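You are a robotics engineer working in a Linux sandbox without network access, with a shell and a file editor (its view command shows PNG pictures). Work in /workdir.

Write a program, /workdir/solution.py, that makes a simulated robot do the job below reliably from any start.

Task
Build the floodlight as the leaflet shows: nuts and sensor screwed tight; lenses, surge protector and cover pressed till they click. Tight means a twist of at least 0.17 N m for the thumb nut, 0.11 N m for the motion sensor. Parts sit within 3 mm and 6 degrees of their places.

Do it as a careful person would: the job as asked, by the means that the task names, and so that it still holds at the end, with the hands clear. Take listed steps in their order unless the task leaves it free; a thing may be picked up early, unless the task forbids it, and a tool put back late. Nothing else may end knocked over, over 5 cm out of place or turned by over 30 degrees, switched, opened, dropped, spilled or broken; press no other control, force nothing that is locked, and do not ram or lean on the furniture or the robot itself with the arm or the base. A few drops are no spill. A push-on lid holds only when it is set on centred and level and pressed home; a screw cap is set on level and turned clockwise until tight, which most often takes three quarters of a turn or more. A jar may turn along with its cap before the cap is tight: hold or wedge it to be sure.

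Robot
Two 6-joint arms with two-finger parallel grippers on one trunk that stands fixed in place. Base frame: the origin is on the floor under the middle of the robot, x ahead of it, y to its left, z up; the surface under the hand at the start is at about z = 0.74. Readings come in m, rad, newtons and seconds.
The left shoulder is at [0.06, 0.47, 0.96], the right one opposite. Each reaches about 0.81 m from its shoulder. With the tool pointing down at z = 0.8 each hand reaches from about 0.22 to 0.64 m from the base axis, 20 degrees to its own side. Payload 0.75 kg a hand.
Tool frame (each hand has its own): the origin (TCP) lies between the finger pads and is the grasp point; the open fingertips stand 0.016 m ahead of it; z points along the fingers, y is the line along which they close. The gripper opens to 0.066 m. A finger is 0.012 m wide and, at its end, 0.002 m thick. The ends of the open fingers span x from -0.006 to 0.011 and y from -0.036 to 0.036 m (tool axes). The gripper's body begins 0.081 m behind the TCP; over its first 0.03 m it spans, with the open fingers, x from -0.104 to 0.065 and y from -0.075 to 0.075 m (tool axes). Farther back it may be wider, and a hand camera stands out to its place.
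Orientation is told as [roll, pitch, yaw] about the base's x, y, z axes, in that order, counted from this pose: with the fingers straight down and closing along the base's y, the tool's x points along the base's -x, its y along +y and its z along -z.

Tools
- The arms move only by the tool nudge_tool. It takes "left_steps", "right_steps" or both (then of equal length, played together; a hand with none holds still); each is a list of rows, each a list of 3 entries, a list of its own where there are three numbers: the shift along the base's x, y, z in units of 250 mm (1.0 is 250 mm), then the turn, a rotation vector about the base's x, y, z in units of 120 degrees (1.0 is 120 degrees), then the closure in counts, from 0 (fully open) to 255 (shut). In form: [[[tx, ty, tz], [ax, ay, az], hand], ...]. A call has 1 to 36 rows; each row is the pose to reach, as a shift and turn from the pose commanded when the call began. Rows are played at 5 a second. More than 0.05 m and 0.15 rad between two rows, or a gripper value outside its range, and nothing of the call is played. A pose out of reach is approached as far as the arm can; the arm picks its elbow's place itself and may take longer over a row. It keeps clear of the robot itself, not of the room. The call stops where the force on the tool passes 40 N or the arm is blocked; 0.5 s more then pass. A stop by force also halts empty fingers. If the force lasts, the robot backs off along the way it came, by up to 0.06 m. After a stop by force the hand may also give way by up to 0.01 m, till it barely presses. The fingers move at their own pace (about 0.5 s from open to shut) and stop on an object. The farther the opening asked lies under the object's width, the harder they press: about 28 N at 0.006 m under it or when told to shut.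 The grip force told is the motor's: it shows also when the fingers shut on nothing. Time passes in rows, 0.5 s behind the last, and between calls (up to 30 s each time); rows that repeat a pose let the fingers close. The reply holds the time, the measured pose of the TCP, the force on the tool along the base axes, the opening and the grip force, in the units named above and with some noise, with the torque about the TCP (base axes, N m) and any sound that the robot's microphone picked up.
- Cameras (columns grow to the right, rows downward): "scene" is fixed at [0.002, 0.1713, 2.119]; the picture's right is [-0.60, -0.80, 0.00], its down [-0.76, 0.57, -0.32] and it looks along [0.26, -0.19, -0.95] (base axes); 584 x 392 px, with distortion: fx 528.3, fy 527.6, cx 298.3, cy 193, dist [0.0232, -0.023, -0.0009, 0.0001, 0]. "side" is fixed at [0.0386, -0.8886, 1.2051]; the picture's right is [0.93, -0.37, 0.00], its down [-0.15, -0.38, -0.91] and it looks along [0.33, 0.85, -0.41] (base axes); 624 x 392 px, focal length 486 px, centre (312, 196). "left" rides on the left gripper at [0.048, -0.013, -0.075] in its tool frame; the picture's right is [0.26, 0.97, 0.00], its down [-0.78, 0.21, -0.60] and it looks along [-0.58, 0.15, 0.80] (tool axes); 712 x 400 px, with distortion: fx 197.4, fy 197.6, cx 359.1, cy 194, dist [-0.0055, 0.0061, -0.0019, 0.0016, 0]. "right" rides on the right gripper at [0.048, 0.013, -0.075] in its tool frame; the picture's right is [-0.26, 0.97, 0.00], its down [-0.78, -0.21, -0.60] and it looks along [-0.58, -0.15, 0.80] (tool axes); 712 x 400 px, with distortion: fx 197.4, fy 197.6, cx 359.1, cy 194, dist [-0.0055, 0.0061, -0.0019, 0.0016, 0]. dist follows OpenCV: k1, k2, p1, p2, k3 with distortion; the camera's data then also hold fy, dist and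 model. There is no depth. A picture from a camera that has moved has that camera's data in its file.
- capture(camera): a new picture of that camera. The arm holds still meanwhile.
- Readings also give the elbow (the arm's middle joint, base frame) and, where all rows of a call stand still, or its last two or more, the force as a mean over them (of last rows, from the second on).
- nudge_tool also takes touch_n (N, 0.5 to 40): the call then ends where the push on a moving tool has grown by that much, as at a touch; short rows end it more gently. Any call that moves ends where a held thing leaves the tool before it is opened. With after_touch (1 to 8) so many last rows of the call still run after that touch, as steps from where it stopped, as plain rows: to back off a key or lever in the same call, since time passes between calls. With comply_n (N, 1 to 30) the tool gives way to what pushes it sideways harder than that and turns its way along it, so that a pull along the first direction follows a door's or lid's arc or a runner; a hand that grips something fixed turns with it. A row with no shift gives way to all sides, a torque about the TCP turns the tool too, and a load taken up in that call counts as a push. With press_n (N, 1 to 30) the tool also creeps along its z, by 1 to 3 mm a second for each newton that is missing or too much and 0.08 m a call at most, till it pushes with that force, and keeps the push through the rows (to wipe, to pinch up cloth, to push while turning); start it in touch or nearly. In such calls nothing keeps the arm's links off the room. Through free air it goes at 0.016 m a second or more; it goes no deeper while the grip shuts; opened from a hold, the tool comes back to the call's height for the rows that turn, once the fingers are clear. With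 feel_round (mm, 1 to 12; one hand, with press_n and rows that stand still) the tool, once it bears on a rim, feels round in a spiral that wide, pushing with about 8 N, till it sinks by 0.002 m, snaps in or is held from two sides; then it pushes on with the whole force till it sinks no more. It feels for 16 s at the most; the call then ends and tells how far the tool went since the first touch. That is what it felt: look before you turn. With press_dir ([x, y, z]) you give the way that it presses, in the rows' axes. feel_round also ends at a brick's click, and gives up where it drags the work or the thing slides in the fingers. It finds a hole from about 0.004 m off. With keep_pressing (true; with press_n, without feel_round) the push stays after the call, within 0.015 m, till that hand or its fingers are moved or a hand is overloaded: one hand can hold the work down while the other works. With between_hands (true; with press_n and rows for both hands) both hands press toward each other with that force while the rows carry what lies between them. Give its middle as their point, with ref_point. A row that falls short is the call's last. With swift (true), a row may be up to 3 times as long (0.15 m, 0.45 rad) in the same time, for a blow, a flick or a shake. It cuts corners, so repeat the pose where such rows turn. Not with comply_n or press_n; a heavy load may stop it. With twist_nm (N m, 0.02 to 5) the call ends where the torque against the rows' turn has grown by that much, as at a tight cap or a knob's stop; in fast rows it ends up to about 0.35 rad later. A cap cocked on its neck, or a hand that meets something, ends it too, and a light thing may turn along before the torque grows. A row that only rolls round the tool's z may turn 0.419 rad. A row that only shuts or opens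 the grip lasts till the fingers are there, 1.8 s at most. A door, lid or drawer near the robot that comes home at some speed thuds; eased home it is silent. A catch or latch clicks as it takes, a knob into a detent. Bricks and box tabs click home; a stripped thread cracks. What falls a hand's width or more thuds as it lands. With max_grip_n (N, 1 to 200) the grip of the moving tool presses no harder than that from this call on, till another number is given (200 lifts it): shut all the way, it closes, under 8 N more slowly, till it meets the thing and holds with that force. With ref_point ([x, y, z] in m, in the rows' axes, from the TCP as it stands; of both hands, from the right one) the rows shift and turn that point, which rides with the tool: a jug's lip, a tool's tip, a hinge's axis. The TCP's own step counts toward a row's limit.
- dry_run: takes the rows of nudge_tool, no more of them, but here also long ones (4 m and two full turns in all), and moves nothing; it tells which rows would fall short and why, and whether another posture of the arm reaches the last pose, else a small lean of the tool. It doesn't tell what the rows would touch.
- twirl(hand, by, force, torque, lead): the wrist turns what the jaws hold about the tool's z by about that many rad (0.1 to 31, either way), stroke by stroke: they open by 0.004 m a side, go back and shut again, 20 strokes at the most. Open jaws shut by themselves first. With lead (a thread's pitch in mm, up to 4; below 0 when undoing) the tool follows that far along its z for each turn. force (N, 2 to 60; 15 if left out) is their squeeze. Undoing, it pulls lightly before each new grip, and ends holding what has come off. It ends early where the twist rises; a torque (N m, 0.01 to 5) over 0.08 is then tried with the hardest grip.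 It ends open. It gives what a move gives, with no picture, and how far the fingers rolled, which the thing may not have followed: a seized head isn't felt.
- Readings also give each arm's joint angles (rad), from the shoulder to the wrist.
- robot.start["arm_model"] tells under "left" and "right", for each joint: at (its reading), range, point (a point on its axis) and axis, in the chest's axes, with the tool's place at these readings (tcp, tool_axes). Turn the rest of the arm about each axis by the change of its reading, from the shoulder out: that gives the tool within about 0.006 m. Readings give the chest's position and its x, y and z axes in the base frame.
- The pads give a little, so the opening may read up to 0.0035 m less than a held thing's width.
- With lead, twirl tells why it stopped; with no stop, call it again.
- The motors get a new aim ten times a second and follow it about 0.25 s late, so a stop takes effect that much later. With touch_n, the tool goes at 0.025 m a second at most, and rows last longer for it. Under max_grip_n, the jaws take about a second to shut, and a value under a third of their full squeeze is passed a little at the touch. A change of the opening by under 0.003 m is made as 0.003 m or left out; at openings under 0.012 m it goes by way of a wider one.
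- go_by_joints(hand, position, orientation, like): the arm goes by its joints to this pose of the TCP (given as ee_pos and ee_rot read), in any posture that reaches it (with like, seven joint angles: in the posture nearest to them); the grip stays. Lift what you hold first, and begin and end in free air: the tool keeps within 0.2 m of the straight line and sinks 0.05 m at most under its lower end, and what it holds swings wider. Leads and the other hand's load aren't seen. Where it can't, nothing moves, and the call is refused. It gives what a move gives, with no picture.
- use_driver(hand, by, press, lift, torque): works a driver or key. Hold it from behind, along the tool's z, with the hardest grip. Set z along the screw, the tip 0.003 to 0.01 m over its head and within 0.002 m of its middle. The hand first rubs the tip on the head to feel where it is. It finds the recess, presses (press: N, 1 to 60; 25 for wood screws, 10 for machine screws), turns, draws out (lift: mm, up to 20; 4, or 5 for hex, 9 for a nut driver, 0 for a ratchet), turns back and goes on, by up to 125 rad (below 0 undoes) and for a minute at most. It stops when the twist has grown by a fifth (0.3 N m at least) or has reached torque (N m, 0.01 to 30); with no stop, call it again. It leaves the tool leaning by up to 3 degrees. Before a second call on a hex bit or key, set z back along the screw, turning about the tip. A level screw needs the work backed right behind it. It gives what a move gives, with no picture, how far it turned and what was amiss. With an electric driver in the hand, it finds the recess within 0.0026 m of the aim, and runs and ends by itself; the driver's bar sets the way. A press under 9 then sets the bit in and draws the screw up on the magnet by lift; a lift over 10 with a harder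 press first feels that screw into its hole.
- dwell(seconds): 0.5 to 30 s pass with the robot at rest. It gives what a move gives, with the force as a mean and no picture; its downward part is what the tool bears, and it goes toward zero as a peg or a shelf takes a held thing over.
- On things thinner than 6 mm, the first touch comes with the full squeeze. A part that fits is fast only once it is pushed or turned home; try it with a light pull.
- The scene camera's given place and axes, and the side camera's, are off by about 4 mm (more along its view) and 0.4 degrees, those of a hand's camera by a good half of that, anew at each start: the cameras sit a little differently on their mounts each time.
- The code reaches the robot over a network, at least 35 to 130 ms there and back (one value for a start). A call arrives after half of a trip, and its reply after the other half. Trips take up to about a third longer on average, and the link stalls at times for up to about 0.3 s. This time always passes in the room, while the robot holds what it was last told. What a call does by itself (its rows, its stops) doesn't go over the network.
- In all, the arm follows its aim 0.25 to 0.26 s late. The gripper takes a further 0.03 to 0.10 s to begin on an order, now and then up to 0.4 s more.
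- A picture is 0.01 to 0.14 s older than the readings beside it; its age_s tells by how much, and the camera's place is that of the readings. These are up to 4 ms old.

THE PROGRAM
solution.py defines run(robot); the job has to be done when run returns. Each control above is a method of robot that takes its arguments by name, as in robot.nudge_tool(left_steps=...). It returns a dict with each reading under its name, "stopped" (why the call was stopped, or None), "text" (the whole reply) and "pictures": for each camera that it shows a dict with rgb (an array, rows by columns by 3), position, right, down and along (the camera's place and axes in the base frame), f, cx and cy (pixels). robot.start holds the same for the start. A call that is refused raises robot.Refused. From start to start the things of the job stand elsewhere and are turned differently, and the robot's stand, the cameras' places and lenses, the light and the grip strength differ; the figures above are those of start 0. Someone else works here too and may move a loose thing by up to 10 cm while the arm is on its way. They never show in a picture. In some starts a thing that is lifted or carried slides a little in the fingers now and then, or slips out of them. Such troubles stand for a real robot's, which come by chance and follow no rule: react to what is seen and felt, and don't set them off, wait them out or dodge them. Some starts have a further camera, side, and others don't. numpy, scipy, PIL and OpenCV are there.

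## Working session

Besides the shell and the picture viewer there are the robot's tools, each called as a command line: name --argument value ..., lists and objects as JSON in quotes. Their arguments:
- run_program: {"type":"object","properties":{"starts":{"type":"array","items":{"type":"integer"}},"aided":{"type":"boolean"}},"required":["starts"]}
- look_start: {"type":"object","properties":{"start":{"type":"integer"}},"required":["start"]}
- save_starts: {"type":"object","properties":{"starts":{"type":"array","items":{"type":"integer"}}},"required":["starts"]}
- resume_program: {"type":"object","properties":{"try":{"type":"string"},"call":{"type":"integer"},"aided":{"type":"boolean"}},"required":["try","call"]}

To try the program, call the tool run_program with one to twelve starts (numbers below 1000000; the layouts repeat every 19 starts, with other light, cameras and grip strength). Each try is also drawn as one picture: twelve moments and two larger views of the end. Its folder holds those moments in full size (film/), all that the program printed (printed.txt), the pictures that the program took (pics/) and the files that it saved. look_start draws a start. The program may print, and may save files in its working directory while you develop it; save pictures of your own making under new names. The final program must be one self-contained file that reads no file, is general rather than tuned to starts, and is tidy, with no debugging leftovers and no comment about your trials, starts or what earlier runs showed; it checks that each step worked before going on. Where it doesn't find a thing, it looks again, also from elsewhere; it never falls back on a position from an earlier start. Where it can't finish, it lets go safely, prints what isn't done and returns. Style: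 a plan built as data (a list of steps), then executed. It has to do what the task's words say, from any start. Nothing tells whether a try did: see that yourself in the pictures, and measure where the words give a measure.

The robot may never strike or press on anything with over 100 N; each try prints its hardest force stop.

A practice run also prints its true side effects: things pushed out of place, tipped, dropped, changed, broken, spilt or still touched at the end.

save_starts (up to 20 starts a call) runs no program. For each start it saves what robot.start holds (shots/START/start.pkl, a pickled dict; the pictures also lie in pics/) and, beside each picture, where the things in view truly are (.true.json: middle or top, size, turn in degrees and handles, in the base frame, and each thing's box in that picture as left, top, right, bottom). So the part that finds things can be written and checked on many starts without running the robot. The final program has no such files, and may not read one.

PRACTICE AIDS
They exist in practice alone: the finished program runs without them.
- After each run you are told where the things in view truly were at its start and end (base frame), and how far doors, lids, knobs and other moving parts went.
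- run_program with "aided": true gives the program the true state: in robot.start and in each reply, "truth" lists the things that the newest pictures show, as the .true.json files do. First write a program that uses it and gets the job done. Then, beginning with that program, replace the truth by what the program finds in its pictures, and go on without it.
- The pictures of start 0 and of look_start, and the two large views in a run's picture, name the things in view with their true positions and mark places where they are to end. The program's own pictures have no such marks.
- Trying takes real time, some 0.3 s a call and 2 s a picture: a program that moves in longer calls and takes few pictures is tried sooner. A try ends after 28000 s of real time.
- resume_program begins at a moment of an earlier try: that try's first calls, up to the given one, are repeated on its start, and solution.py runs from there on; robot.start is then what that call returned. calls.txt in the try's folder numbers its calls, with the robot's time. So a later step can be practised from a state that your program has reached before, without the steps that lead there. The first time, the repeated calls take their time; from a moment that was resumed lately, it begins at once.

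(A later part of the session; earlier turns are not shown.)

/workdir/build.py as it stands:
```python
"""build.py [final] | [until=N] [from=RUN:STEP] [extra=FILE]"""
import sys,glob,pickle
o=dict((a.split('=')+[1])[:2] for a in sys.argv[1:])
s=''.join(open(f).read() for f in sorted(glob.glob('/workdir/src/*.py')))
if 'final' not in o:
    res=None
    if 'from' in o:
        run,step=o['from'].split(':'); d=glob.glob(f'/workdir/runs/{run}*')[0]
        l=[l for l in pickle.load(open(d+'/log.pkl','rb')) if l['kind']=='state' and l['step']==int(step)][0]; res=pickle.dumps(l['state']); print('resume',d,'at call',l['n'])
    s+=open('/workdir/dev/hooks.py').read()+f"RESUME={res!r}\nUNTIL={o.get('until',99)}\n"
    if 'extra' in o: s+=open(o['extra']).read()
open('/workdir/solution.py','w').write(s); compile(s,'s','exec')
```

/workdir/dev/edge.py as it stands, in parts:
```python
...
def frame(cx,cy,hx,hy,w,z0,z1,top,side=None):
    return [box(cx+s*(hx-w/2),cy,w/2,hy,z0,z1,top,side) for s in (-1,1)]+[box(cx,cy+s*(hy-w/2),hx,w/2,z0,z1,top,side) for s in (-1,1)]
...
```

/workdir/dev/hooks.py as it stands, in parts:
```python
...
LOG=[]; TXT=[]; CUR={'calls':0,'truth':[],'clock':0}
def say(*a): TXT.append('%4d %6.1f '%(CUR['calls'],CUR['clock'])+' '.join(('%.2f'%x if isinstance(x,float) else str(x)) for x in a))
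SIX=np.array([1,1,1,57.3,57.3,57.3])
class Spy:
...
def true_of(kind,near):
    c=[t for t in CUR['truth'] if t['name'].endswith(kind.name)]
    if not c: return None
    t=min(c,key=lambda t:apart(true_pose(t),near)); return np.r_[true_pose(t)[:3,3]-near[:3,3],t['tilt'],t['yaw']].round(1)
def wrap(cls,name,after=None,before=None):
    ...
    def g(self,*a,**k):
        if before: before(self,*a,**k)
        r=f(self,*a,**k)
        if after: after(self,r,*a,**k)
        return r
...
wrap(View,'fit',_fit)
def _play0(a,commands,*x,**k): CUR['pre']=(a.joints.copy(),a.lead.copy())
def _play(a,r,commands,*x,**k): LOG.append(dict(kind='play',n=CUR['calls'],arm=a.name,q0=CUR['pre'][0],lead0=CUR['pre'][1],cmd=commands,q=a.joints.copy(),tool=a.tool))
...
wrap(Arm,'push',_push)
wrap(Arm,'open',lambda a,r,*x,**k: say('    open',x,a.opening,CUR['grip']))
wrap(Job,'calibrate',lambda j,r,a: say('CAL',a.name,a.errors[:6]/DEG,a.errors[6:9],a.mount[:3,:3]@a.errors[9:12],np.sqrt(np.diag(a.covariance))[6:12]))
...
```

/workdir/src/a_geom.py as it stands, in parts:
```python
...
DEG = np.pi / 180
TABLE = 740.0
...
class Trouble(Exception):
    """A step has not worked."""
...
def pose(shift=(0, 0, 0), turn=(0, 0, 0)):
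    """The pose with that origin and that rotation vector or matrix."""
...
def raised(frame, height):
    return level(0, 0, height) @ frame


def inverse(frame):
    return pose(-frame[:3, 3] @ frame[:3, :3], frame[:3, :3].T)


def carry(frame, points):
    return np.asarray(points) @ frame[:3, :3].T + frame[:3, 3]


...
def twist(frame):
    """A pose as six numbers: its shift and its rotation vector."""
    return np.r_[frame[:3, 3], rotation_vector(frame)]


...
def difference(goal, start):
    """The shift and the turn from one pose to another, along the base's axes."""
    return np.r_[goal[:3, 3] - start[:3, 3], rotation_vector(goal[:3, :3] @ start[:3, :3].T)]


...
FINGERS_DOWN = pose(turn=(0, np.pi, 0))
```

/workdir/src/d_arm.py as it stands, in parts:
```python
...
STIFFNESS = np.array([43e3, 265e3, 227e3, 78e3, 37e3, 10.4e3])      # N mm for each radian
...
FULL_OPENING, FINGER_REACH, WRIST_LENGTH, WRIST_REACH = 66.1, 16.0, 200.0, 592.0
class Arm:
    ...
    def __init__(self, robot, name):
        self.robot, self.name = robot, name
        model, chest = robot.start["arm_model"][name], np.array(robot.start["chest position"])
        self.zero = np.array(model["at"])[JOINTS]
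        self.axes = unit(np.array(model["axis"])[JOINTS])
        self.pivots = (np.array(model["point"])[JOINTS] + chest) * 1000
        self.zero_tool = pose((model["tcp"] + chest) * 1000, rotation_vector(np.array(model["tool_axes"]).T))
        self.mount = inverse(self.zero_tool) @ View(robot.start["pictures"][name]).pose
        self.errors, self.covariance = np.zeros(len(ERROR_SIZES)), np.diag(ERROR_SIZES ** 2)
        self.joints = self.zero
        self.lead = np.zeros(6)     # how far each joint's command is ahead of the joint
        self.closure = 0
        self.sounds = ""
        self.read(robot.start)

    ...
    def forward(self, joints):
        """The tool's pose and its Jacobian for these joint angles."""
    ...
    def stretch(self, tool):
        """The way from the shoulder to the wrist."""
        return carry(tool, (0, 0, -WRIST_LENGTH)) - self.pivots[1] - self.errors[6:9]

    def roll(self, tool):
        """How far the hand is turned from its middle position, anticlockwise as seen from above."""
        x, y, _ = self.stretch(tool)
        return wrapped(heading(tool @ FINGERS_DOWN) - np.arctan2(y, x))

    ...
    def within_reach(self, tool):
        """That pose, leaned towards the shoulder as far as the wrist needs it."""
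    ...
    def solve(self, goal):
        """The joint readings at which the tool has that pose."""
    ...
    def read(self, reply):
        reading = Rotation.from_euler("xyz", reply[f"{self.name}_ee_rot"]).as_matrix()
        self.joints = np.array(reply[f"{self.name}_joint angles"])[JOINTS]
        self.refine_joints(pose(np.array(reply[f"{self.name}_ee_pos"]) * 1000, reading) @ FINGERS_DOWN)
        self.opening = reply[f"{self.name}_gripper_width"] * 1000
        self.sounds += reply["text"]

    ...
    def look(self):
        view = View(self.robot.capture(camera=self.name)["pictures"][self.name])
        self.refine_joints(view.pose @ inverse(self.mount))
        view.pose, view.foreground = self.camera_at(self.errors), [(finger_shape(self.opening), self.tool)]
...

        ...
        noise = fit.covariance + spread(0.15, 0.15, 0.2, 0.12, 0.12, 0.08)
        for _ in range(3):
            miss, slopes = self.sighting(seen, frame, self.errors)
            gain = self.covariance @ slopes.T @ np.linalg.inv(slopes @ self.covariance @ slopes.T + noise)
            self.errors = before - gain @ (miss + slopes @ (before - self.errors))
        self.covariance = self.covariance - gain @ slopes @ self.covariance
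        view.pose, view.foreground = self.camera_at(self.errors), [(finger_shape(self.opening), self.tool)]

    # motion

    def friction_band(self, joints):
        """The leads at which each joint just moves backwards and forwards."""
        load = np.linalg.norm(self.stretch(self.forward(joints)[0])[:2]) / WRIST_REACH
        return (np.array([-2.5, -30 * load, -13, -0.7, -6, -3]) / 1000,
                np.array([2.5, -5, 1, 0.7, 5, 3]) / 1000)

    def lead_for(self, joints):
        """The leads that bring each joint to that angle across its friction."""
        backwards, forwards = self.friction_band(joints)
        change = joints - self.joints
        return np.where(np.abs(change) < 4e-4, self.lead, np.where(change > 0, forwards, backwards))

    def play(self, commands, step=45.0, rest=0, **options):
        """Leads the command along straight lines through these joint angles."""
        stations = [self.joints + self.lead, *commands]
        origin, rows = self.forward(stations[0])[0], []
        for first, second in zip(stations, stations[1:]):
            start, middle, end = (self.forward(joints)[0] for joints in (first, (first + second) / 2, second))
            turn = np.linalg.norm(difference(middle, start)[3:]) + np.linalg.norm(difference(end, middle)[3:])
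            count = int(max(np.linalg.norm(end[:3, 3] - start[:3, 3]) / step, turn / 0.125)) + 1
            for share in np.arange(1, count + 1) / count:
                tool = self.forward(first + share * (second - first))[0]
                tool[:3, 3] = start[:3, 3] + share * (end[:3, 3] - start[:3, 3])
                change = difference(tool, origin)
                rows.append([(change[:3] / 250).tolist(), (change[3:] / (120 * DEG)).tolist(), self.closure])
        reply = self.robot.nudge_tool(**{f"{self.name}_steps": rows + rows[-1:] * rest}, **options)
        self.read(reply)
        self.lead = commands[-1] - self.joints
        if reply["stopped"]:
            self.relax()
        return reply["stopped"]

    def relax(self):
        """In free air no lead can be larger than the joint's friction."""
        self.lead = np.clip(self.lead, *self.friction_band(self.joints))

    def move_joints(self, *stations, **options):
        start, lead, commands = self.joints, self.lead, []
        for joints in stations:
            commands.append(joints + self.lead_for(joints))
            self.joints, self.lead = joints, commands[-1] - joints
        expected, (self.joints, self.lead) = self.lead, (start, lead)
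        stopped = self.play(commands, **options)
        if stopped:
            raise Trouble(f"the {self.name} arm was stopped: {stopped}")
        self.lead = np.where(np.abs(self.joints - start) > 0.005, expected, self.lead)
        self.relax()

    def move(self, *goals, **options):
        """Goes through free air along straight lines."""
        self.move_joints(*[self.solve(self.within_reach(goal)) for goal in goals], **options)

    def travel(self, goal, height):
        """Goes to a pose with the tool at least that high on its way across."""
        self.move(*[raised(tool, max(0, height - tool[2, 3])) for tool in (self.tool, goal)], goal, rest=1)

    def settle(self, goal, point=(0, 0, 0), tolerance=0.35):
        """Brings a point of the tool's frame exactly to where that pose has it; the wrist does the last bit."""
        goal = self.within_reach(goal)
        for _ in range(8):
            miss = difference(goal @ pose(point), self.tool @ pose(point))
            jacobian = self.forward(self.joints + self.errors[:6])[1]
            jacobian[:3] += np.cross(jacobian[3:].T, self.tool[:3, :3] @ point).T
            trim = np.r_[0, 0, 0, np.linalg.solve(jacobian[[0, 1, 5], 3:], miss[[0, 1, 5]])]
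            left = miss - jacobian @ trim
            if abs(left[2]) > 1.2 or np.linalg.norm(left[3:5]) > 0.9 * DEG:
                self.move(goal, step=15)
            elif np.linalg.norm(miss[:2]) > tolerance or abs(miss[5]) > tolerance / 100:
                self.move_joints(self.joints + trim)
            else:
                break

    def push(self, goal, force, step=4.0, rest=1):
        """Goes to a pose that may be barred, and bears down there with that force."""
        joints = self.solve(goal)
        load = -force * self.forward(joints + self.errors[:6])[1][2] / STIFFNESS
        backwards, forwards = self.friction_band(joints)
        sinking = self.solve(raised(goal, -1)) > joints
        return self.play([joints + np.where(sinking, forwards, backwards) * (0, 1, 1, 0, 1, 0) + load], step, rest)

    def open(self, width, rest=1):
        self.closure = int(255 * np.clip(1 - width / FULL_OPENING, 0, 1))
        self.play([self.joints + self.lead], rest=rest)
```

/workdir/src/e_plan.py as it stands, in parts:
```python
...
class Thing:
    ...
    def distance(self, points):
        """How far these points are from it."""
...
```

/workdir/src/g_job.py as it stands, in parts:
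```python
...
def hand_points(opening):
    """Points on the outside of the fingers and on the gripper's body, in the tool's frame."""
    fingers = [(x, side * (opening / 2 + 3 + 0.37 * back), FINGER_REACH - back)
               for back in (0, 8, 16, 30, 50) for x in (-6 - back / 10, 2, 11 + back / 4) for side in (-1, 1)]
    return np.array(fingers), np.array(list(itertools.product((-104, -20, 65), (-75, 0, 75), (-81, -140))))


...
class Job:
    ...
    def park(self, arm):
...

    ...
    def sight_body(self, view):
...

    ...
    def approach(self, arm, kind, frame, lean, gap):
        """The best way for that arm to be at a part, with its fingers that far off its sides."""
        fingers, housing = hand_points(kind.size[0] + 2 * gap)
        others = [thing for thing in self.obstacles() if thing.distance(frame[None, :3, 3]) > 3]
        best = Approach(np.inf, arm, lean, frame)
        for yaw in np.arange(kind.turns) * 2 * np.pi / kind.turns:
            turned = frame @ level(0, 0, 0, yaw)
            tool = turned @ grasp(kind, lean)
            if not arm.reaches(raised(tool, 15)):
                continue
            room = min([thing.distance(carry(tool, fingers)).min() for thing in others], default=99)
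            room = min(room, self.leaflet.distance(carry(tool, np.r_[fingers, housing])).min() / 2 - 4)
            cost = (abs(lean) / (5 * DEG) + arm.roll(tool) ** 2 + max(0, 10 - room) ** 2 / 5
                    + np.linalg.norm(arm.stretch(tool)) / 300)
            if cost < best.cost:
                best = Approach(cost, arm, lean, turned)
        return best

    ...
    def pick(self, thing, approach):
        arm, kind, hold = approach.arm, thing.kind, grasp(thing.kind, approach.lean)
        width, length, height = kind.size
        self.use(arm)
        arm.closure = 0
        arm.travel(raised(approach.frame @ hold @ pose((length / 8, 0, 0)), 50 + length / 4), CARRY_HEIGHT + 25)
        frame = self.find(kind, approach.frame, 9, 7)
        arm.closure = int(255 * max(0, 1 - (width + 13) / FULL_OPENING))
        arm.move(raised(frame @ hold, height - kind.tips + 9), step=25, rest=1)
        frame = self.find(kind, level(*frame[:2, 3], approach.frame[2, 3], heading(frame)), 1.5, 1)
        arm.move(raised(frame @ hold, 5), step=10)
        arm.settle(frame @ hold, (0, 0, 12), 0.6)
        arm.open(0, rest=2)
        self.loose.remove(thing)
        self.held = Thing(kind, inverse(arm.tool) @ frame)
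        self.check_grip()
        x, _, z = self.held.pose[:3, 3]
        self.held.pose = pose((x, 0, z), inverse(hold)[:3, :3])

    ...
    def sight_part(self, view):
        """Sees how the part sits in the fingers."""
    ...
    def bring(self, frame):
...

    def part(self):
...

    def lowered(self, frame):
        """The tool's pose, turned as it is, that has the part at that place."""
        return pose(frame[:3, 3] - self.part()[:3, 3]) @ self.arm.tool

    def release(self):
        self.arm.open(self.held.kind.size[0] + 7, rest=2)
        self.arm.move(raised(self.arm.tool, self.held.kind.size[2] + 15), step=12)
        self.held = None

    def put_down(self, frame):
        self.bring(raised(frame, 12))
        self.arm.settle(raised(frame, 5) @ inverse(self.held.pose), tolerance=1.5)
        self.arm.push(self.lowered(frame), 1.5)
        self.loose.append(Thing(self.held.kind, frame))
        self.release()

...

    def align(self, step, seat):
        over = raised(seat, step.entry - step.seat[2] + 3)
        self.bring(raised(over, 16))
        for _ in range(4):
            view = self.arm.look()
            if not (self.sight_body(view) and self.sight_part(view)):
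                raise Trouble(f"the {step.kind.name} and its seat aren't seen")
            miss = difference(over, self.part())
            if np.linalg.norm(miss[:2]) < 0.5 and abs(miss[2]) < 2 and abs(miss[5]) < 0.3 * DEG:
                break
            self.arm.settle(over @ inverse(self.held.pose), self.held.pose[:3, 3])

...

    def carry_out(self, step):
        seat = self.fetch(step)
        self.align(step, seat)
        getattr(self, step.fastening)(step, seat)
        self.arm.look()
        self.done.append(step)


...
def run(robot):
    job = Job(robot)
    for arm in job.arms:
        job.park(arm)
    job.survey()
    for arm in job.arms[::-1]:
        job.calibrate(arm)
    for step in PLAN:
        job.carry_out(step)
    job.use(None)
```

```bash
cd /workdir && python3 - <<'E'
s=open('src/d_arm.py').read()
s=s.replace('''        self.joints = self.zero
        self.lead = np.zeros(6)     # how far each joint's command is ahead of the joint
        self.closure = 0
''','''        self.joints = self.zero     # as they are read
        self.aim = self.zero        # as they are meant to be
        self.command = self.zero    # as they are told to be: ahead of the aim by sag, friction and load
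        self.opening, self.closure = FULL_OPENING, 0
''')
a=s.index('    # motion')
s=s[:a]+'''    # motion

    def lead(self, joints, change):
        """How far the commands have to be ahead of the joints at the end of such a change."""
        load = 0.3 + 0.7 * np.linalg.norm(self.stretch(self.forward(joints)[0])[:2]) / WRIST_REACH
        sag, friction = np.array([[0, 3 + 14 * load, 8, 0, 0, 0], [1.5, 14 * load, 6, 1, 2, 2]]) / 1000
        return friction * np.clip(change * 1000, -1, 1) - sag

    def anchor(self):
        """Makes the commanded pose known again; rows only count from it."""
        self.aim, self.command = self.joints, self.joints + self.lead(self.joints, np.zeros(6))
        tool = self.forward(self.command)[0] @ FINGERS_DOWN
        self.read(self.robot.go_by_joints(hand=self.name, position=(tool[:3, 3] / 1000).tolist(),
                                          orientation=Rotation.from_matrix(tool[:3, :3]).as_euler("xyz").tolist()))

    def play(self, commands, step=45.0, turn=0.125, rest=0, **options):
        """Leads the commanded pose along straight lines through these joint angles."""
        origin, rows = self.forward(self.command)[0], []
        for first, second in zip([self.command, *commands], commands):
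            start, middle, end = (self.forward(joints)[0] for joints in (first, (first + second) / 2, second))
            angle = np.linalg.norm(difference(middle, start)[3:]) + np.linalg.norm(difference(end, middle)[3:])
            count = int(max(np.linalg.norm(end[:3, 3] - start[:3, 3]) / step, angle / turn)) + 1
            for share in np.arange(1, count + 1) / count:
                tool = self.forward(first + share * (second - first))[0]
                tool[:3, 3] = start[:3, 3] + share * (end[:3, 3] - start[:3, 3])
                change = difference(tool, origin)
                rows.append([(change[:3] / 250).tolist(), (change[3:] / (120 * DEG)).tolist(), self.closure])
        rows += rows[-1:] * rest
        if len(rows) > 36 and len(commands) > 1:
            self.play(commands[:len(commands) // 2], step, turn, **options)
            return self.play(commands[len(commands) // 2:], step, turn, rest, **options)
        reply = self.robot.nudge_tool(**{f"{self.name}_steps": rows}, **options)
        self.read(reply)
        self.command = commands[-1]
        if reply["stopped"] or "out of reach" in reply["text"]:
            self.aim = self.command = self.joints
            raise Trouble(f"the {self.name} arm has stopped: {reply['stopped'] or 'out of reach'}")

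    def move(self, *goals, **options):
        """Goes through free air along straight lines."""
        commands = []
        for goal in goals:
            before, self.aim = self.aim, self.solve(self.within_reach(goal))
            commands.append(self.aim + self.lead(self.aim, self.aim - before))
        self.play(commands, **options)

    def travel(self, goal, height):
        """Goes to a pose with the tool at least that high on its way across."""
        self.move(*[raised(tool, height - tool[2, 3]) for tool in (self.tool, goal) if tool[2, 3] < height - 3],
                  goal, rest=1)

    def miss(self, goal, point):
        """The way that a point of the tool's frame still has to go: x, y, z and the turn about z."""
        return difference(goal @ pose(point), self.tool @ pose(point))[[0, 1, 2, 5]]

    def steer(self, goal, point, step=4.0, force=0.0, gain=0.7):
        """One small step of that point: the shoulder sets its height, the wrist all else."""
        jacobian = self.forward(self.joints + self.errors[:6])[1]
        jacobian[:3] += np.cross(jacobian[3:].T, self.tool[:3, :3] @ point).T
        slopes, miss = jacobian[[0, 1, 2, 5]], self.miss(goal, point)
        wanted = np.linalg.solve(slopes[:, [1, 3, 4, 5]], np.clip(miss * (gain, gain, 1, gain), -step, step))
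        change = np.zeros(6)
        change[1] = self.joints[1] + wanted[0] - self.aim[1]
        change[3:] = wanted[1:] + np.linalg.solve(slopes[[0, 1, 3], 3:], slopes[[0, 1, 3], 1]) * (wanted[0] - change[1])
        self.aim = self.aim + change
        lead = self.lead(self.aim, np.eye(6)[1] * (wanted[0] + force))
        self.play([self.aim + lead - force * jacobian[2] / STIFFNESS], step=5, rest=int(force > 0))
        return self.miss(goal, point)

    def settle(self, goal, point, aside, upright, tries=8):
        """Steers till the point is within these distances."""
        miss = self.miss(goal, point)
        for _ in range(tries):
            if max(np.linalg.norm(miss[:2]), abs(miss[3]) * 80) < aside and abs(miss[2]) < upright:
                break
            miss = self.steer(goal, point, 6)

    def open(self, width, rest=1, **options):
        self.closure = int(255 * np.clip(1 - width / FULL_OPENING, 0, 1))
        self.play([self.command], rest=rest, **options)


'''
open('src/d_arm.py','w').write(s)

s=open('src/g_job.py').read()
s=s.replace('''    return np.array(fingers), np.array(list(itertools.product((-104, -20, 65), (-75, 0, 75), (-81, -140))))
''','''    housing = [(65, 18, -85), (57, 18, -81), (24, 75, -81), (-24, 75, -81), (26, 59, -55), (-26, 59, -55),
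               (-60, 30, -95), (-104, 30, -100), (-104, 30, -140), (80, 40, -130), (24, 75, -110), (-24, 75, -110)]
    return np.array(fingers + [(x, side * y, z) for x, y, z in housing for side in (-1, 1)])


def platform_distance(points):
    """How far these points keep off the platform that the arms stand on."""
    return np.maximum(points[:, 0] - 178, points[:, 2] - 845).min()
''')
s=s.replace('''        fingers, housing = hand_points(kind.size[0] + 2 * gap)
''','''        hand = hand_points(kind.size[0] + 2 * gap)
''')
s=s.replace('''            room = min([thing.distance(carry(tool, fingers)).min() for thing in others], default=99)
            room = min(room, self.leaflet.distance(carry(tool, np.r_[fingers, housing])).min() / 2 - 4)
''','''            points = carry(tool, hand)
            if platform_distance(points) < 40 and min(platform_distance(points) + 3, platform_distance(
                    carry(arm.forward(arm.solve(tool))[0], hand))) < 7:
                continue
            room = min([thing.distance(points).min() for thing in others] + [self.leaflet.distance(points).min() / 2 - 4])
''')
s=s.replace('''                    + np.linalg.norm(arm.stretch(tool)) / 300)''','''                    + 2 * (np.linalg.norm(arm.stretch(tool)) / WRIST_REACH) ** 6)''')
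s=s.replace('''        arm.move(raised(frame @ hold, 5), step=10)
        arm.settle(frame @ hold, (0, 0, 12), 0.6)
''','''        arm.move(raised(frame @ hold, 4), step=7)
        arm.settle(frame @ hold, (0, 0, 12), 0.8, 1)
''')
s=s.replace("arm.open(0, rest=2)","arm.open(0, rest=2, max_grip_n=200)")
a=s.index('    def lowered('); b=s.index('    def release(')
s=s[:a]+'''    def holding(self, frame):
        """The tool's pose that has the part at that pose, and the part's place in the tool's frame."""
        return frame @ inverse(self.held.pose), self.held.pose[:3, 3]

'''+s[b:]
s=s.replace('''        self.arm.settle(raised(frame, 5) @ inverse(self.held.pose), tolerance=1.5)
        self.arm.push(self.lowered(frame), 1.5)
''','''        self.arm.settle(*self.holding(raised(frame, -1)), 3, 2, 5)
''')
a=s.index('    def align('); b=s.index('    def carry_out(')
s=s[:a]+'''    def sight(self):
        view = self.arm.look()
        if not (self.sight_body(view) and self.sight_part(view)):
            raise Trouble(f"the {self.held.kind.name} and its seat aren't seen")

    def align(self, step, seat):
        depth = step.entry - step.seat[2]
        self.bring(raised(seat, depth + 22))
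        self.sight()
        self.arm.move(self.holding(raised(seat, depth + 8))[0], step=6)
        self.sight()
        self.arm.settle(*self.holding(raised(seat, depth + 3)), 0.5, 2.5)
        height = np.inf
        for _ in range(12):
            before, height = height, -self.arm.steer(*self.holding(seat))[2]
            if height < 0.7 or height < depth - 2 and before - height < 0.7:
                break

    def lay(self, step, seat):
        self.release()

    def press(self, step, seat):
        for force in (6, 12, 18, 24):
            if "click" in self.arm.sounds:
                break
            self.arm.steer(*self.holding(seat), force=force, gain=0)
        self.arm.steer(self.arm.tool, (0, 0, 0))
        self.release()

    def screw(self, step, seat):
        arm = self.arm
        for grip in (12, 12, 12, 12, 12, 18, 28):
            arm.open(0, max_grip_n=grip)
            for _ in range(6):
                turn = min(1.5, arm.roll(arm.tool) + 150 * DEG)
                if turn < 0.2:
                    break
                change = np.eye(6)[5] * -turn * np.sign(arm.axes[5, 2])
                arm.aim = arm.aim + change
                arm.play([arm.command + change], turn=0.4, rest=1)
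                say('turn', turn, grip, CUR['grip'], 'lag', (arm.command - arm.joints) * 1000, CUR['T'], twist(inverse(seat) @ self.part())[:3], true_of(step.kind, seat))
            if abs(arm.command[5] - arm.joints[5]) > 0.02:
                arm.sounds += "X"
            arm.open(step.kind.size[0] + 8)
            if arm.sounds.count("X") > 1:
                break
            change = np.eye(6)[5] * 280 * DEG * np.sign(arm.axes[5, 2])
            arm.aim = arm.aim + change
            arm.play([arm.command + change], turn=0.4)
        self.release()

'''+s[b:]
s=s.replace('''        self.align(step, seat)
''','''        self.arm.sounds = ""
        self.align(step, seat)
''')
s=s.replace('''    for arm in job.arms:
        job.park(arm)''','''    for arm in job.arms:
        arm.anchor()
        job.park(arm)''')
open('src/g_job.py','w').write(s)

s=open('dev/hooks.py').read()
a=s.index('def _play0('); b=s.index("wrap(Arm,'open'")
s=s[:a]+'''def _play(a,r,commands,*x,**k): LOG.append(dict(kind='play',n=CUR['calls'],arm=a.name,cmd=commands,q=a.joints.copy(),tool=a.tool))
wrap(Arm,'play',_play)
def _mj(a,r,*g,**k): say('    mv',a.name[0],a.tool[:3,3].round(),'miss',(difference(a.tool,g[-1])*SIX).round(1),'F',CUR['F'].round().astype(int))
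wrap(Arm,'move',_mj)
def _steer(a,r,goal,point,*x,**k):
    j=CUR['job']; say('    st',k.get('force',''),(-r*[1,1,1,57]).round(1),'e',((a.joints-a.command)*1000).round().astype(int),'F',CUR['F'].round().astype(int),*(['z %.1f'%(j.part()[2,3]-TABLE),'true',true_of(j.held.kind,j.part())] if j.held else []))
wrap(Arm,'steer',_steer)
'''+s[b:]
open('dev/hooks.py','w').write(s)
E
python3 build.py
```

```text
(no output)
```

run_program --starts '[0]' --aided true

```text
start 0: the program ran to its end; ended at 169 s after 124 calls; force stops 0; side effects: none; picture: runs/014_start0/film.png
truly, at the start (base frame, m): diode board middle [0.392, 0.252, 0.757], turned 0.0 degrees; lens plate middle [0.392, 0.328, 0.759], turned 0.0 degrees; lamp driver middle [0.348, -0.447, 0.751], turned 45.0 degrees; thumb nut middle [0.241, 0.001, 0.746], turned -111.0 degrees; thumb nut middle [0.553, 0.067, 0.746], turned -136.0 degrees; frosted lens middle [0.288, 0.159, 0.749], turned 27.0 degrees; frosted lens middle [0.382, -0.37, 0.749], turned 159.0 degrees; frosted lens middle [0.253, -0.408, 0.749], turned 67.0 degrees; frosted lens middle [0.257, -0.066, 0.749], turned 4.0 degrees; frosted lens middle [0.431, -0.465, 0.749], turned -112.0 degrees; surge protector middle [0.591, -0.383, 0.752], turned -111.0 degrees; gear cover middle [0.347, -0.283, 0.755], turned 158.0 degrees; motion sensor middle [0.638, -0.2, 0.755], turned 79.0 degrees; floodlight body middle [0.422, -0.001, 0.766], turned -90.0 degrees; leaflet middle [0.712, 0.074, 0.873], turned -91.0 degrees
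truly, at the end (base frame, m): diode board middle [0.378, -0.004, 0.774], turned -88.0 degrees; lens plate middle [0.377, -0.004, 0.779], turned -88.0 degrees; lamp driver middle [0.348, -0.447, 0.751], turned 45.0 degrees; thumb nut middle [0.374, 0.085, 0.794], turned 47.0 degrees; thumb nut middle [0.553, 0.067, 0.746], turned -136.0 degrees; frosted lens middle [0.288, 0.159, 0.749], turned 27.0 degrees; frosted lens middle [0.382, -0.37, 0.749], turned 159.0 degrees; frosted lens middle [0.253, -0.408, 0.749], turned 67.0 degrees; frosted lens middle [0.257, -0.066, 0.749], turned 4.0 degrees; frosted lens middle [0.431, -0.465, 0.749], turned -112.0 degrees; surge protector middle [0.591, -0.383, 0.752], turned -111.0 degrees; gear cover middle [0.347, -0.283, 0.755], turned 158.0 degrees; motion sensor middle [0.638, -0.2, 0.755], turned 79.0 degrees; floodlight body middle [0.414, 0.007, 0.766], turned -88.0 degrees; leaflet middle [0.712, 0.074, 0.873], turned -91.0 degrees
932, in carry_out
    getattr(self, step.fastening)(step, seat)
    ~~~~~~~~~~~~~~~~~~~~~~~~~~~~~^^^^^^^^^^^^
  File "solution.py", line 916, in screw
    arm.play([arm.command + change], turn=0.4, rest=1)
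    ~~~~~~~~^^^^^^^^^^^^^^^^^^^^^^^^^^^^^^^^^^^^^^^^^^
  File "solution.py", line 983, in g
    r=f(self,*a,**k)
  File "solution.py", line 573, in play
    raise Trouble(f"the {self.name} arm has stopped: {reply['stopped'] or 'out of reach'}")
<run_path>.Trouble: the left arm has stopped: stopped in row 5 (left hand): the held thing left the tool; the commanded pose is now the measured one

calls 124 clock 168.7
```

```bash
cd /workdir && ./lg 014 0 4 'fit|found|open' | cut -d' ' -f4- | cut -c1-150
```

```text
STEP 0 diode board
PICK diode board [392. 252. 756.] left lean 0.00 yaw -0.00 cost 0.51
mv l [368. 252. 869.] miss [0.6 0.1 0.8 0.1 0.1 0.4] F [9 -6 -2]
mv l [390. 251. 784.] miss [-1.2 -0.2 -0.3 -0.1 -0.1 -0.2] F [-8 4 3]
mv l [391. 253. 771.] miss [-0.8 1. -1.1 0. 0.2 -0.2] F [-3 1 3]
st [-1.4 1.1 -0.7 -0.1] e [-1 4 12 0 3 -6] F [-6 3 4]
st [0.4 -0.8 -0.2 -0. ] e [-1 26 9 3 3 -8] F [4 -2 -4]
st [1.6 -0.5 0.1 0.5] e [0 19 7 -3 1 7] F [-3 2 -2]
st [1.6 -0.6 0.1 0.1] e [0 12 7 -5 -4 8] F [2 -2 0]
st [0.6 0.5 -0. -0.1] e [-2 12 7 -6 -2 4] F [-6 3 0]
mv l [385. -10. 820.] miss [-0.1 0.5 -4.2 0.3 0.2 0.1] F [-12 18 1]
held [0.5 0.19 11.92] part [-37.42 0.09 67.66 -0.33 0.41 -179.93] true [0.4 -0.1 -0.7 1. -90. ]
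mv l [384. -9. 805.] miss [-0.5 1.9 -5. 0.2 0.2 0. ] F [3 -2 3]
held [0.75 0.19 11.83] part [-37.97 2.4 52.94 -0.06 0.58 -179.99] true [-0. -0.4 -0.9 1. -90. ]
st [-0.2 1. 0.8 0. ] e [-1 22 11 1 5 -1] F [-7 10 0] z 53.8 true [0.2 -1. -0.8 0. -90. ]
st [1.1 -0.8 -1.4 -0. ] e [-1 3 15 -1 -6 -1] F [2 -3 4] z 51.6 true [-0.1 -0.2 -0.6 0. -90. ]
st [-0.4 -0.1 0.6 0. ] e [-1 30 13 1 -1 -1] F [-4 5 -5] z 53.6 true [0.4 0.1 -0.6 0. -90. ]
st [-0.4 0.8 13.5 0. ] e [-1 10 10 0 2 0] F [-5 9 2] z 46.5 true [0.4 -0.8 -1.5 0. -90. ]
st [-0.4 1. 5.6 0.1] e [0 9 12 -3 4 2] F [-7 10 3] z 38.6 true [-0.6 -0. -1.6 1. -90. ]
st [-0. 0.1 0.9 -0. ] e [0 5 11 -3 7 2] F [-7 9 5] z 33.9 true [0. -0.1 -0.9 0. -90. ]
st [0.5 -0.3 0. 0.1] e [0 4 8 -5 9 4] F [-8 11 7] z 33.0 true [-0.5 -0.7 -0. 0. -90. ]
mv l [384. -10. 794.] miss [-1.1 0.8 -6.1 0.4 0.3 0.1] F [1 -2 -8]
DONE diode board true [0. -1. 0. 0. -90.]
STEP 1 lens plate
PICK lens plate [392. 328. 756.] left lean 0.00 yaw -0.00 cost 0.26
mv l [367. 329. 871.] miss [0.1 0.6 0.8 -0.1 -0.1 -0.1] F [11 -4 -2]
mv l [391. 328. 786.] miss [-0.7 0.3 -0.8 -0.1 0. -0.2] F [-6 2 4]
mv l [391. 328. 774.] miss [-0.2 0.3 0.4 -0. 0. -0. ] F [1 -1 5]
st [-1.9 0.5 -0.7 -0. ] e [0 5 8 1 7 -2] F [-6 2 4]
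st [0.8 -0.9 -0.3 -0.1] e [-1 24 8 6 2 -8] F [5 -3 -6]
st [1.1 -0.8 0.1 0.4] e [0 21 8 5 -2 0] F [6 -2 -5]
st [0.9 0.5 0.2 -0. ] e [0 9 8 -2 -3 4] F [-5 2 1]
st [0.7 0.5 0.4 0. ] e [1 8 7 -7 -2 9] F [-8 4 2]
st [0.5 -0. 0.4 -0.1] e [2 2 7 -10 -3 11] F [0 1 4]
mv l [383. -11. 821.] miss [-2. -0.9 -5.2 0.2 0.3 -0.2] F [-13 18 -1]
held [0.3 0.19 14.24] part [-39.29 -0.96 67.14 0.14 -1.05 179.76] true [0.3 -0. -1.1 1. -90. ]
mv l [383. -8. 806.] miss [-1.4 2. -6. 0.5 0.1 -0.4] F [3 -4 4]
held [0.29 0.15 14.22] part [-39.17 2.04 51.84 0.3 -0.89 179.69] true [0.2 -0. -1.8 1. -90. ]
st [-0.6 -0.1 0.9 0.4] e [1 33 15 2 0 2] F [4 -5 -4] z 53.9 true [-0.4 0.1 -0.9 0. -90. ]
st [0.3 -0.7 -0.2 0.3] e [1 2 17 2 -4 6] F [-2 3 3] z 52.8 true [-0.3 -0.3 -0.8 0. -90. ]
st [0.4 -0.5 -0.5 -0.3] e [1 26 10 1 -1 0] F [10 -15 -2] z 52.5 true [-0.4 -0.5 -0.5 0. -90. ]
st [0.4 -0.4 -0.1 -0.3] e [1 28 10 1 0 -3] F [-4 7 -4] z 52.9 true [-0.4 -0.6 -0.9 0. -90. ]
st [0.5 -0.3 0. 0.1] e [1 18 10 0 -2 -1] F [5 -6 0] z 53.0 true [-0.5 0.3 -1. 0. -90. ]
st [-0.2 0.9 -3.5 0. ] e [1 17 21 -2 -12 1] F [1 -3 0] z 49.5 true [0.2 0.1 -0.5 0. -90. ]
st [-0.2 0.1 1.2 -0.1] e [1 36 6 -1 4 -1] F [13 -17 -4] z 54.2 true [0.2 -0.1 -1.2 0. -90. ]
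st [0.2 -0.3 12.7 -0.1] e [1 2 14 -1 -3 -2] F [-2 3 3] z 48.7 true [-0.2 0.3 -0.7 0. -90. ]
st [0.5 -0.3 10.3 -0.1] e [1 0 14 -1 -4 -3] F [0 0 3] z 46.3 true [-0.5 0.3 -0.3 0. -90. ]
st [-0.7 0.5 6.5 0.1] e [1 0 19 0 -6 -1] F [-1 2 4] z 42.5 true [-0.3 -0.5 -0.5 1. -90. ]
st [-0.9 0.8 3.6 -0.1] e [0 2 18 2 -2 -4] F [-8 12 3] z 39.6 true [-0.1 0.2 -1.6 1. -90. ]
st [-0.5 0.8 1.9 0.2] e [0 1 16 3 5 -2] F [-12 17 6] z 37.9 true [-0.5 -0.8 -0.9 1. -90. ]
st [0.1 -0.2 2. 0.2] e [2 0 15 -2 3 4] F [3 -3 8] z 38.0 true [-0.1 0.2 -1. 0. -90. ]
mv l [385. -10. 807.] miss [-0.9 1.2 -5.4 0.4 0.4 0.1] F [2 -1 -7]
DONE lens plate true [0. 0. 0. 0. -90.]
STEP 2 thumb nut
PICK thumb nut [241. 1. 740.] left lean 5.00 yaw -36.00 cost 2.17
mv l [237. 2. 815.] miss [-2.1 0.2 -1.5 0.1 0.2 -0.3] F [0 -2 4]
mv l [241. 1. 775.] miss [-0.9 1.2 -3.3 0.5 0.3 0. ] F [-6 12 4]
mv l [242. 1. 762.] miss [-0.1 0.3 -1.5 -0.1 0.1 -0. ] F [1 -2 4]
st [-0.6 1. -0.9 -0. ] e [0 6 9 2 1 -2] F [-2 7 4]
st [-0.4 0.4 -0.6 -0. ] e [0 29 10 2 3 -2] F [0 -2 -4]
mv l [388. 80. 830.] miss [2.7 2.3 -2. 0. -0. 0.3] F [-9 11 1]
held [-1.53 0.12 19.14] part [-34.12 89.6 70.75 1.47 -3.28 -134.64] true [0.1 0.4 0.2 0. -120. ]
mv l [387. 79. 816.] miss [1.8 1.6 -1.7 0.1 -0.1 0.2] F [-10 11 1]
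held [-1.47 0.15 18.88] part [-35.54 89.46 56.3 0.22 -0.32 -134.8 ] true [0.5 -0.5 -1.3 3. -120. ]
st [0.2 0.9 -2.1 0. ] e [-3 8 5 -1 4 0] F [-4 5 3] z 50.9 true [-0.2 0.1 -0.9 3. -120. ]
st [-0.8 -0.3 -2.5 0.1] e [0 33 5 -4 4 5] F [8 -10 -3] z 50.5 true [0.8 -0.7 -1.5 3. -120. ]
st [-0.8 -0.3 -2.3 0. ] e [0 33 5 -1 5 4] F [9 -9 -5] z 50.7 true [-0.2 -0.7 -1.7 3. -120. ]
st [-0.9 -0.4 -2.1 0. ] e [0 33 5 2 7 3] F [2 -2 -4] z 50.9 true [0.9 -0.6 -0.9 3. -120. ]
st [-0.6 -0.3 -2. 0. ] e [-1 32 7 4 6 2] F [2 -1 -4] z 51.0 true [0.6 -0.7 -1. 3. -120. ]
st [0.7 0.4 -1.5 0.1] e [0 32 6 -1 6 5] F [6 -7 -3] z 51.5 true [0.3 -0.4 -1.5 3. -120. ]
st [0.7 0.3 -1.3 0.1] e [0 32 5 -3 6 7] F [4 -4 -3] z 51.7 true [0.3 -0.3 -1.7 3. -120. ]
st [0.3 -0.9 -1.4 -0.3] e [2 31 6 -6 2 5] F [8 -8 -3] z 51.6 true [-0.3 -0.1 -1.6 3. -120. ]
st [0.1 -2.2 8.2 -0.4] e [2 -3 7 1 0 -3] F [-3 4 8] z 50.2 true [-0.1 0.2 -1.2 3. -121. ]
st [0.1 -2.2 8.1 -0.2] e [2 -5 7 4 -4 -5] F [-6 7 9] z 50.1 true [-0.1 -0.8 -1.1 3. -120. ]
st [0.1 -2.1 8.2 0.1] e [4 -5 6 3 -9 -1] F [-5 4 7] z 50.2 true [-0.1 -0.9 -1.2 3. -120. ]
st [-0. -1. 6.2 0. ] e [4 0 6 4 -12 -1] F [-5 4 5] z 48.2 true [-1. 0. -0.2 0. -123. ]
st [-0. -1.1 6.2 0. ] e [4 -4 5 7 -11 -2] F [3 -3 8] z 48.2 true [-1. 0.1 -0.2 0. -123. ]
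st [0. -1. 6.2 -0. ] e [5 -5 5 7 -13 -2] F [-6 6 6] z 48.2 true [-1. -0. -0.2 0. -123. ]
st [-0.1 -1. 6.1 0. ] e [5 -3 3 10 -13 -3] F [4 -6 8] z 48.1 true [-0.9 0. -0.1 0. -123. ]
st [-0.1 -1. 6.1 -0.2] e [7 -1 -3 7 -8 -4] F [-1 2 7] z 48.1 true [-0.9 -0. -0.1 0. -123. ]
st [0.1 -0.9 6.1 -0.3] e [7 -7 1 9 -12 -8] F [10 -14 10] z 48.1 true [-1.1 -0.1 -0.1 0. -123. ]
st [-0. -0.9 6.2 -0.3] e [8 -5 1 6 -16 -9] F [-4 2 6] z 48.2 true [-1. -0.1 -0.2 0. -123. ]
st [-0.1 -0.8 6.1 0.1] e [9 -4 0 6 -16 -5] F [-4 1 6] z 48.1 true [-0.9 -0.2 -0.1 0. -123. ]
st [-0.1 -0.8 6.1 0.1] e [9 -5 0 8 -18 -4] F [-1 -1 6] z 48.1 true [-0.9 -0.2 -0.1 0. -123. ]
turn 1.50 12 13.70 lag [-9.8 0.79 1.07 -3.17 14.63 -8.24] [0.16, -0.09, -0.03] [1.34 -1.81 4.6 ] [-1. -1. 6. 0. 151.]
turn 1.23 12 12.80 lag [-10.85 -1.77 1.83 -2.9 14.08 -10.82] [0.0, 0.04, 0.05] [0.95 -3.76 3.78] [-1. 0. 5. 0. 78.]
turn 1.50 12 10.10 lag [-14.38 -10.11 -1.74 -5.05 -20.17 -9.08] [-0.15, -0.14, 0.1] [0.34 -11.39 -0.3 ] [-5. 5. 6. 0. 111.]
turn 1.50 12 10.60 lag [-4.79 -9.74 -6.62 -0.02 -14.7 -11.64] [0.23, -0.31, 0.07] [-3.32 -11.3 -1.53] [-4. 5. 5. 0. 27.]
TEXT nudge_tool stopped in row 5 (left hand): the held thing left the tool; the commanded pose is now the measured one ['stopped in row 5 (left hand):
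TROUBLE the left arm has stopped: stopped in row 5 (left hand): the held thing left the tool; the commanded pose is now the measured one
Traceback (most recent call last):
line 1033, in run
if RESUME else _run)(Spy(robot))

line 951, in run


line 983, in g

line 932, in carry_out
seat)

line 916, in screw
change], turn=0.4, rest=1)

line 983, in g

line 573, in play
{self.name} arm has stopped: {reply['stopped'] or 'out of reach'}")
arm has stopped: stopped in row 5 (left hand): the held thing left the tool; the commanded pose is now the measured one
```

```bash
cd /workdir; ls; wc -l src/*.py dev/*.py build.py lg
```

```text
build.py
dev
layouts.txt
lg
pics
runs
shots
solution.py
src
start0
v
  100 src/a_geom.py
  158 src/b_shapes.py
  143 src/c_vision.py
  217 src/d_arm.py
   60 src/e_plan.py
  274 src/g_job.py
   11 dev/an3.py
   52 dev/ba1.py
   24 dev/ba2.py
   53 dev/base0.py
   18 dev/e1.py
   27 dev/e2.py
   28 dev/e3.py
   19 dev/e4.py
   64 dev/edge.py
   20 dev/err1.py
   22 dev/err2.py
   24 dev/fing.py
   25 dev/geo.py
   84 dev/hooks.py
   24 dev/lib.py
    9 dev/mont.py
   10 dev/plot.py
   20 dev/t1.py
   35 dev/t2.py
    9 dev/t3.py
   13 dev/t4.py
   24 dev/t5.py
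   20 dev/t6.py
   16 dev/t7.py
   20 dev/t8.py
    8 dev/t9.py
   36 dev/x1.py
   20 dev/x2.py
   11 dev/x3.py
   11 dev/x4.py
   15 dev/x5.py
   12 build.py
    3 lg
 1739 total
```

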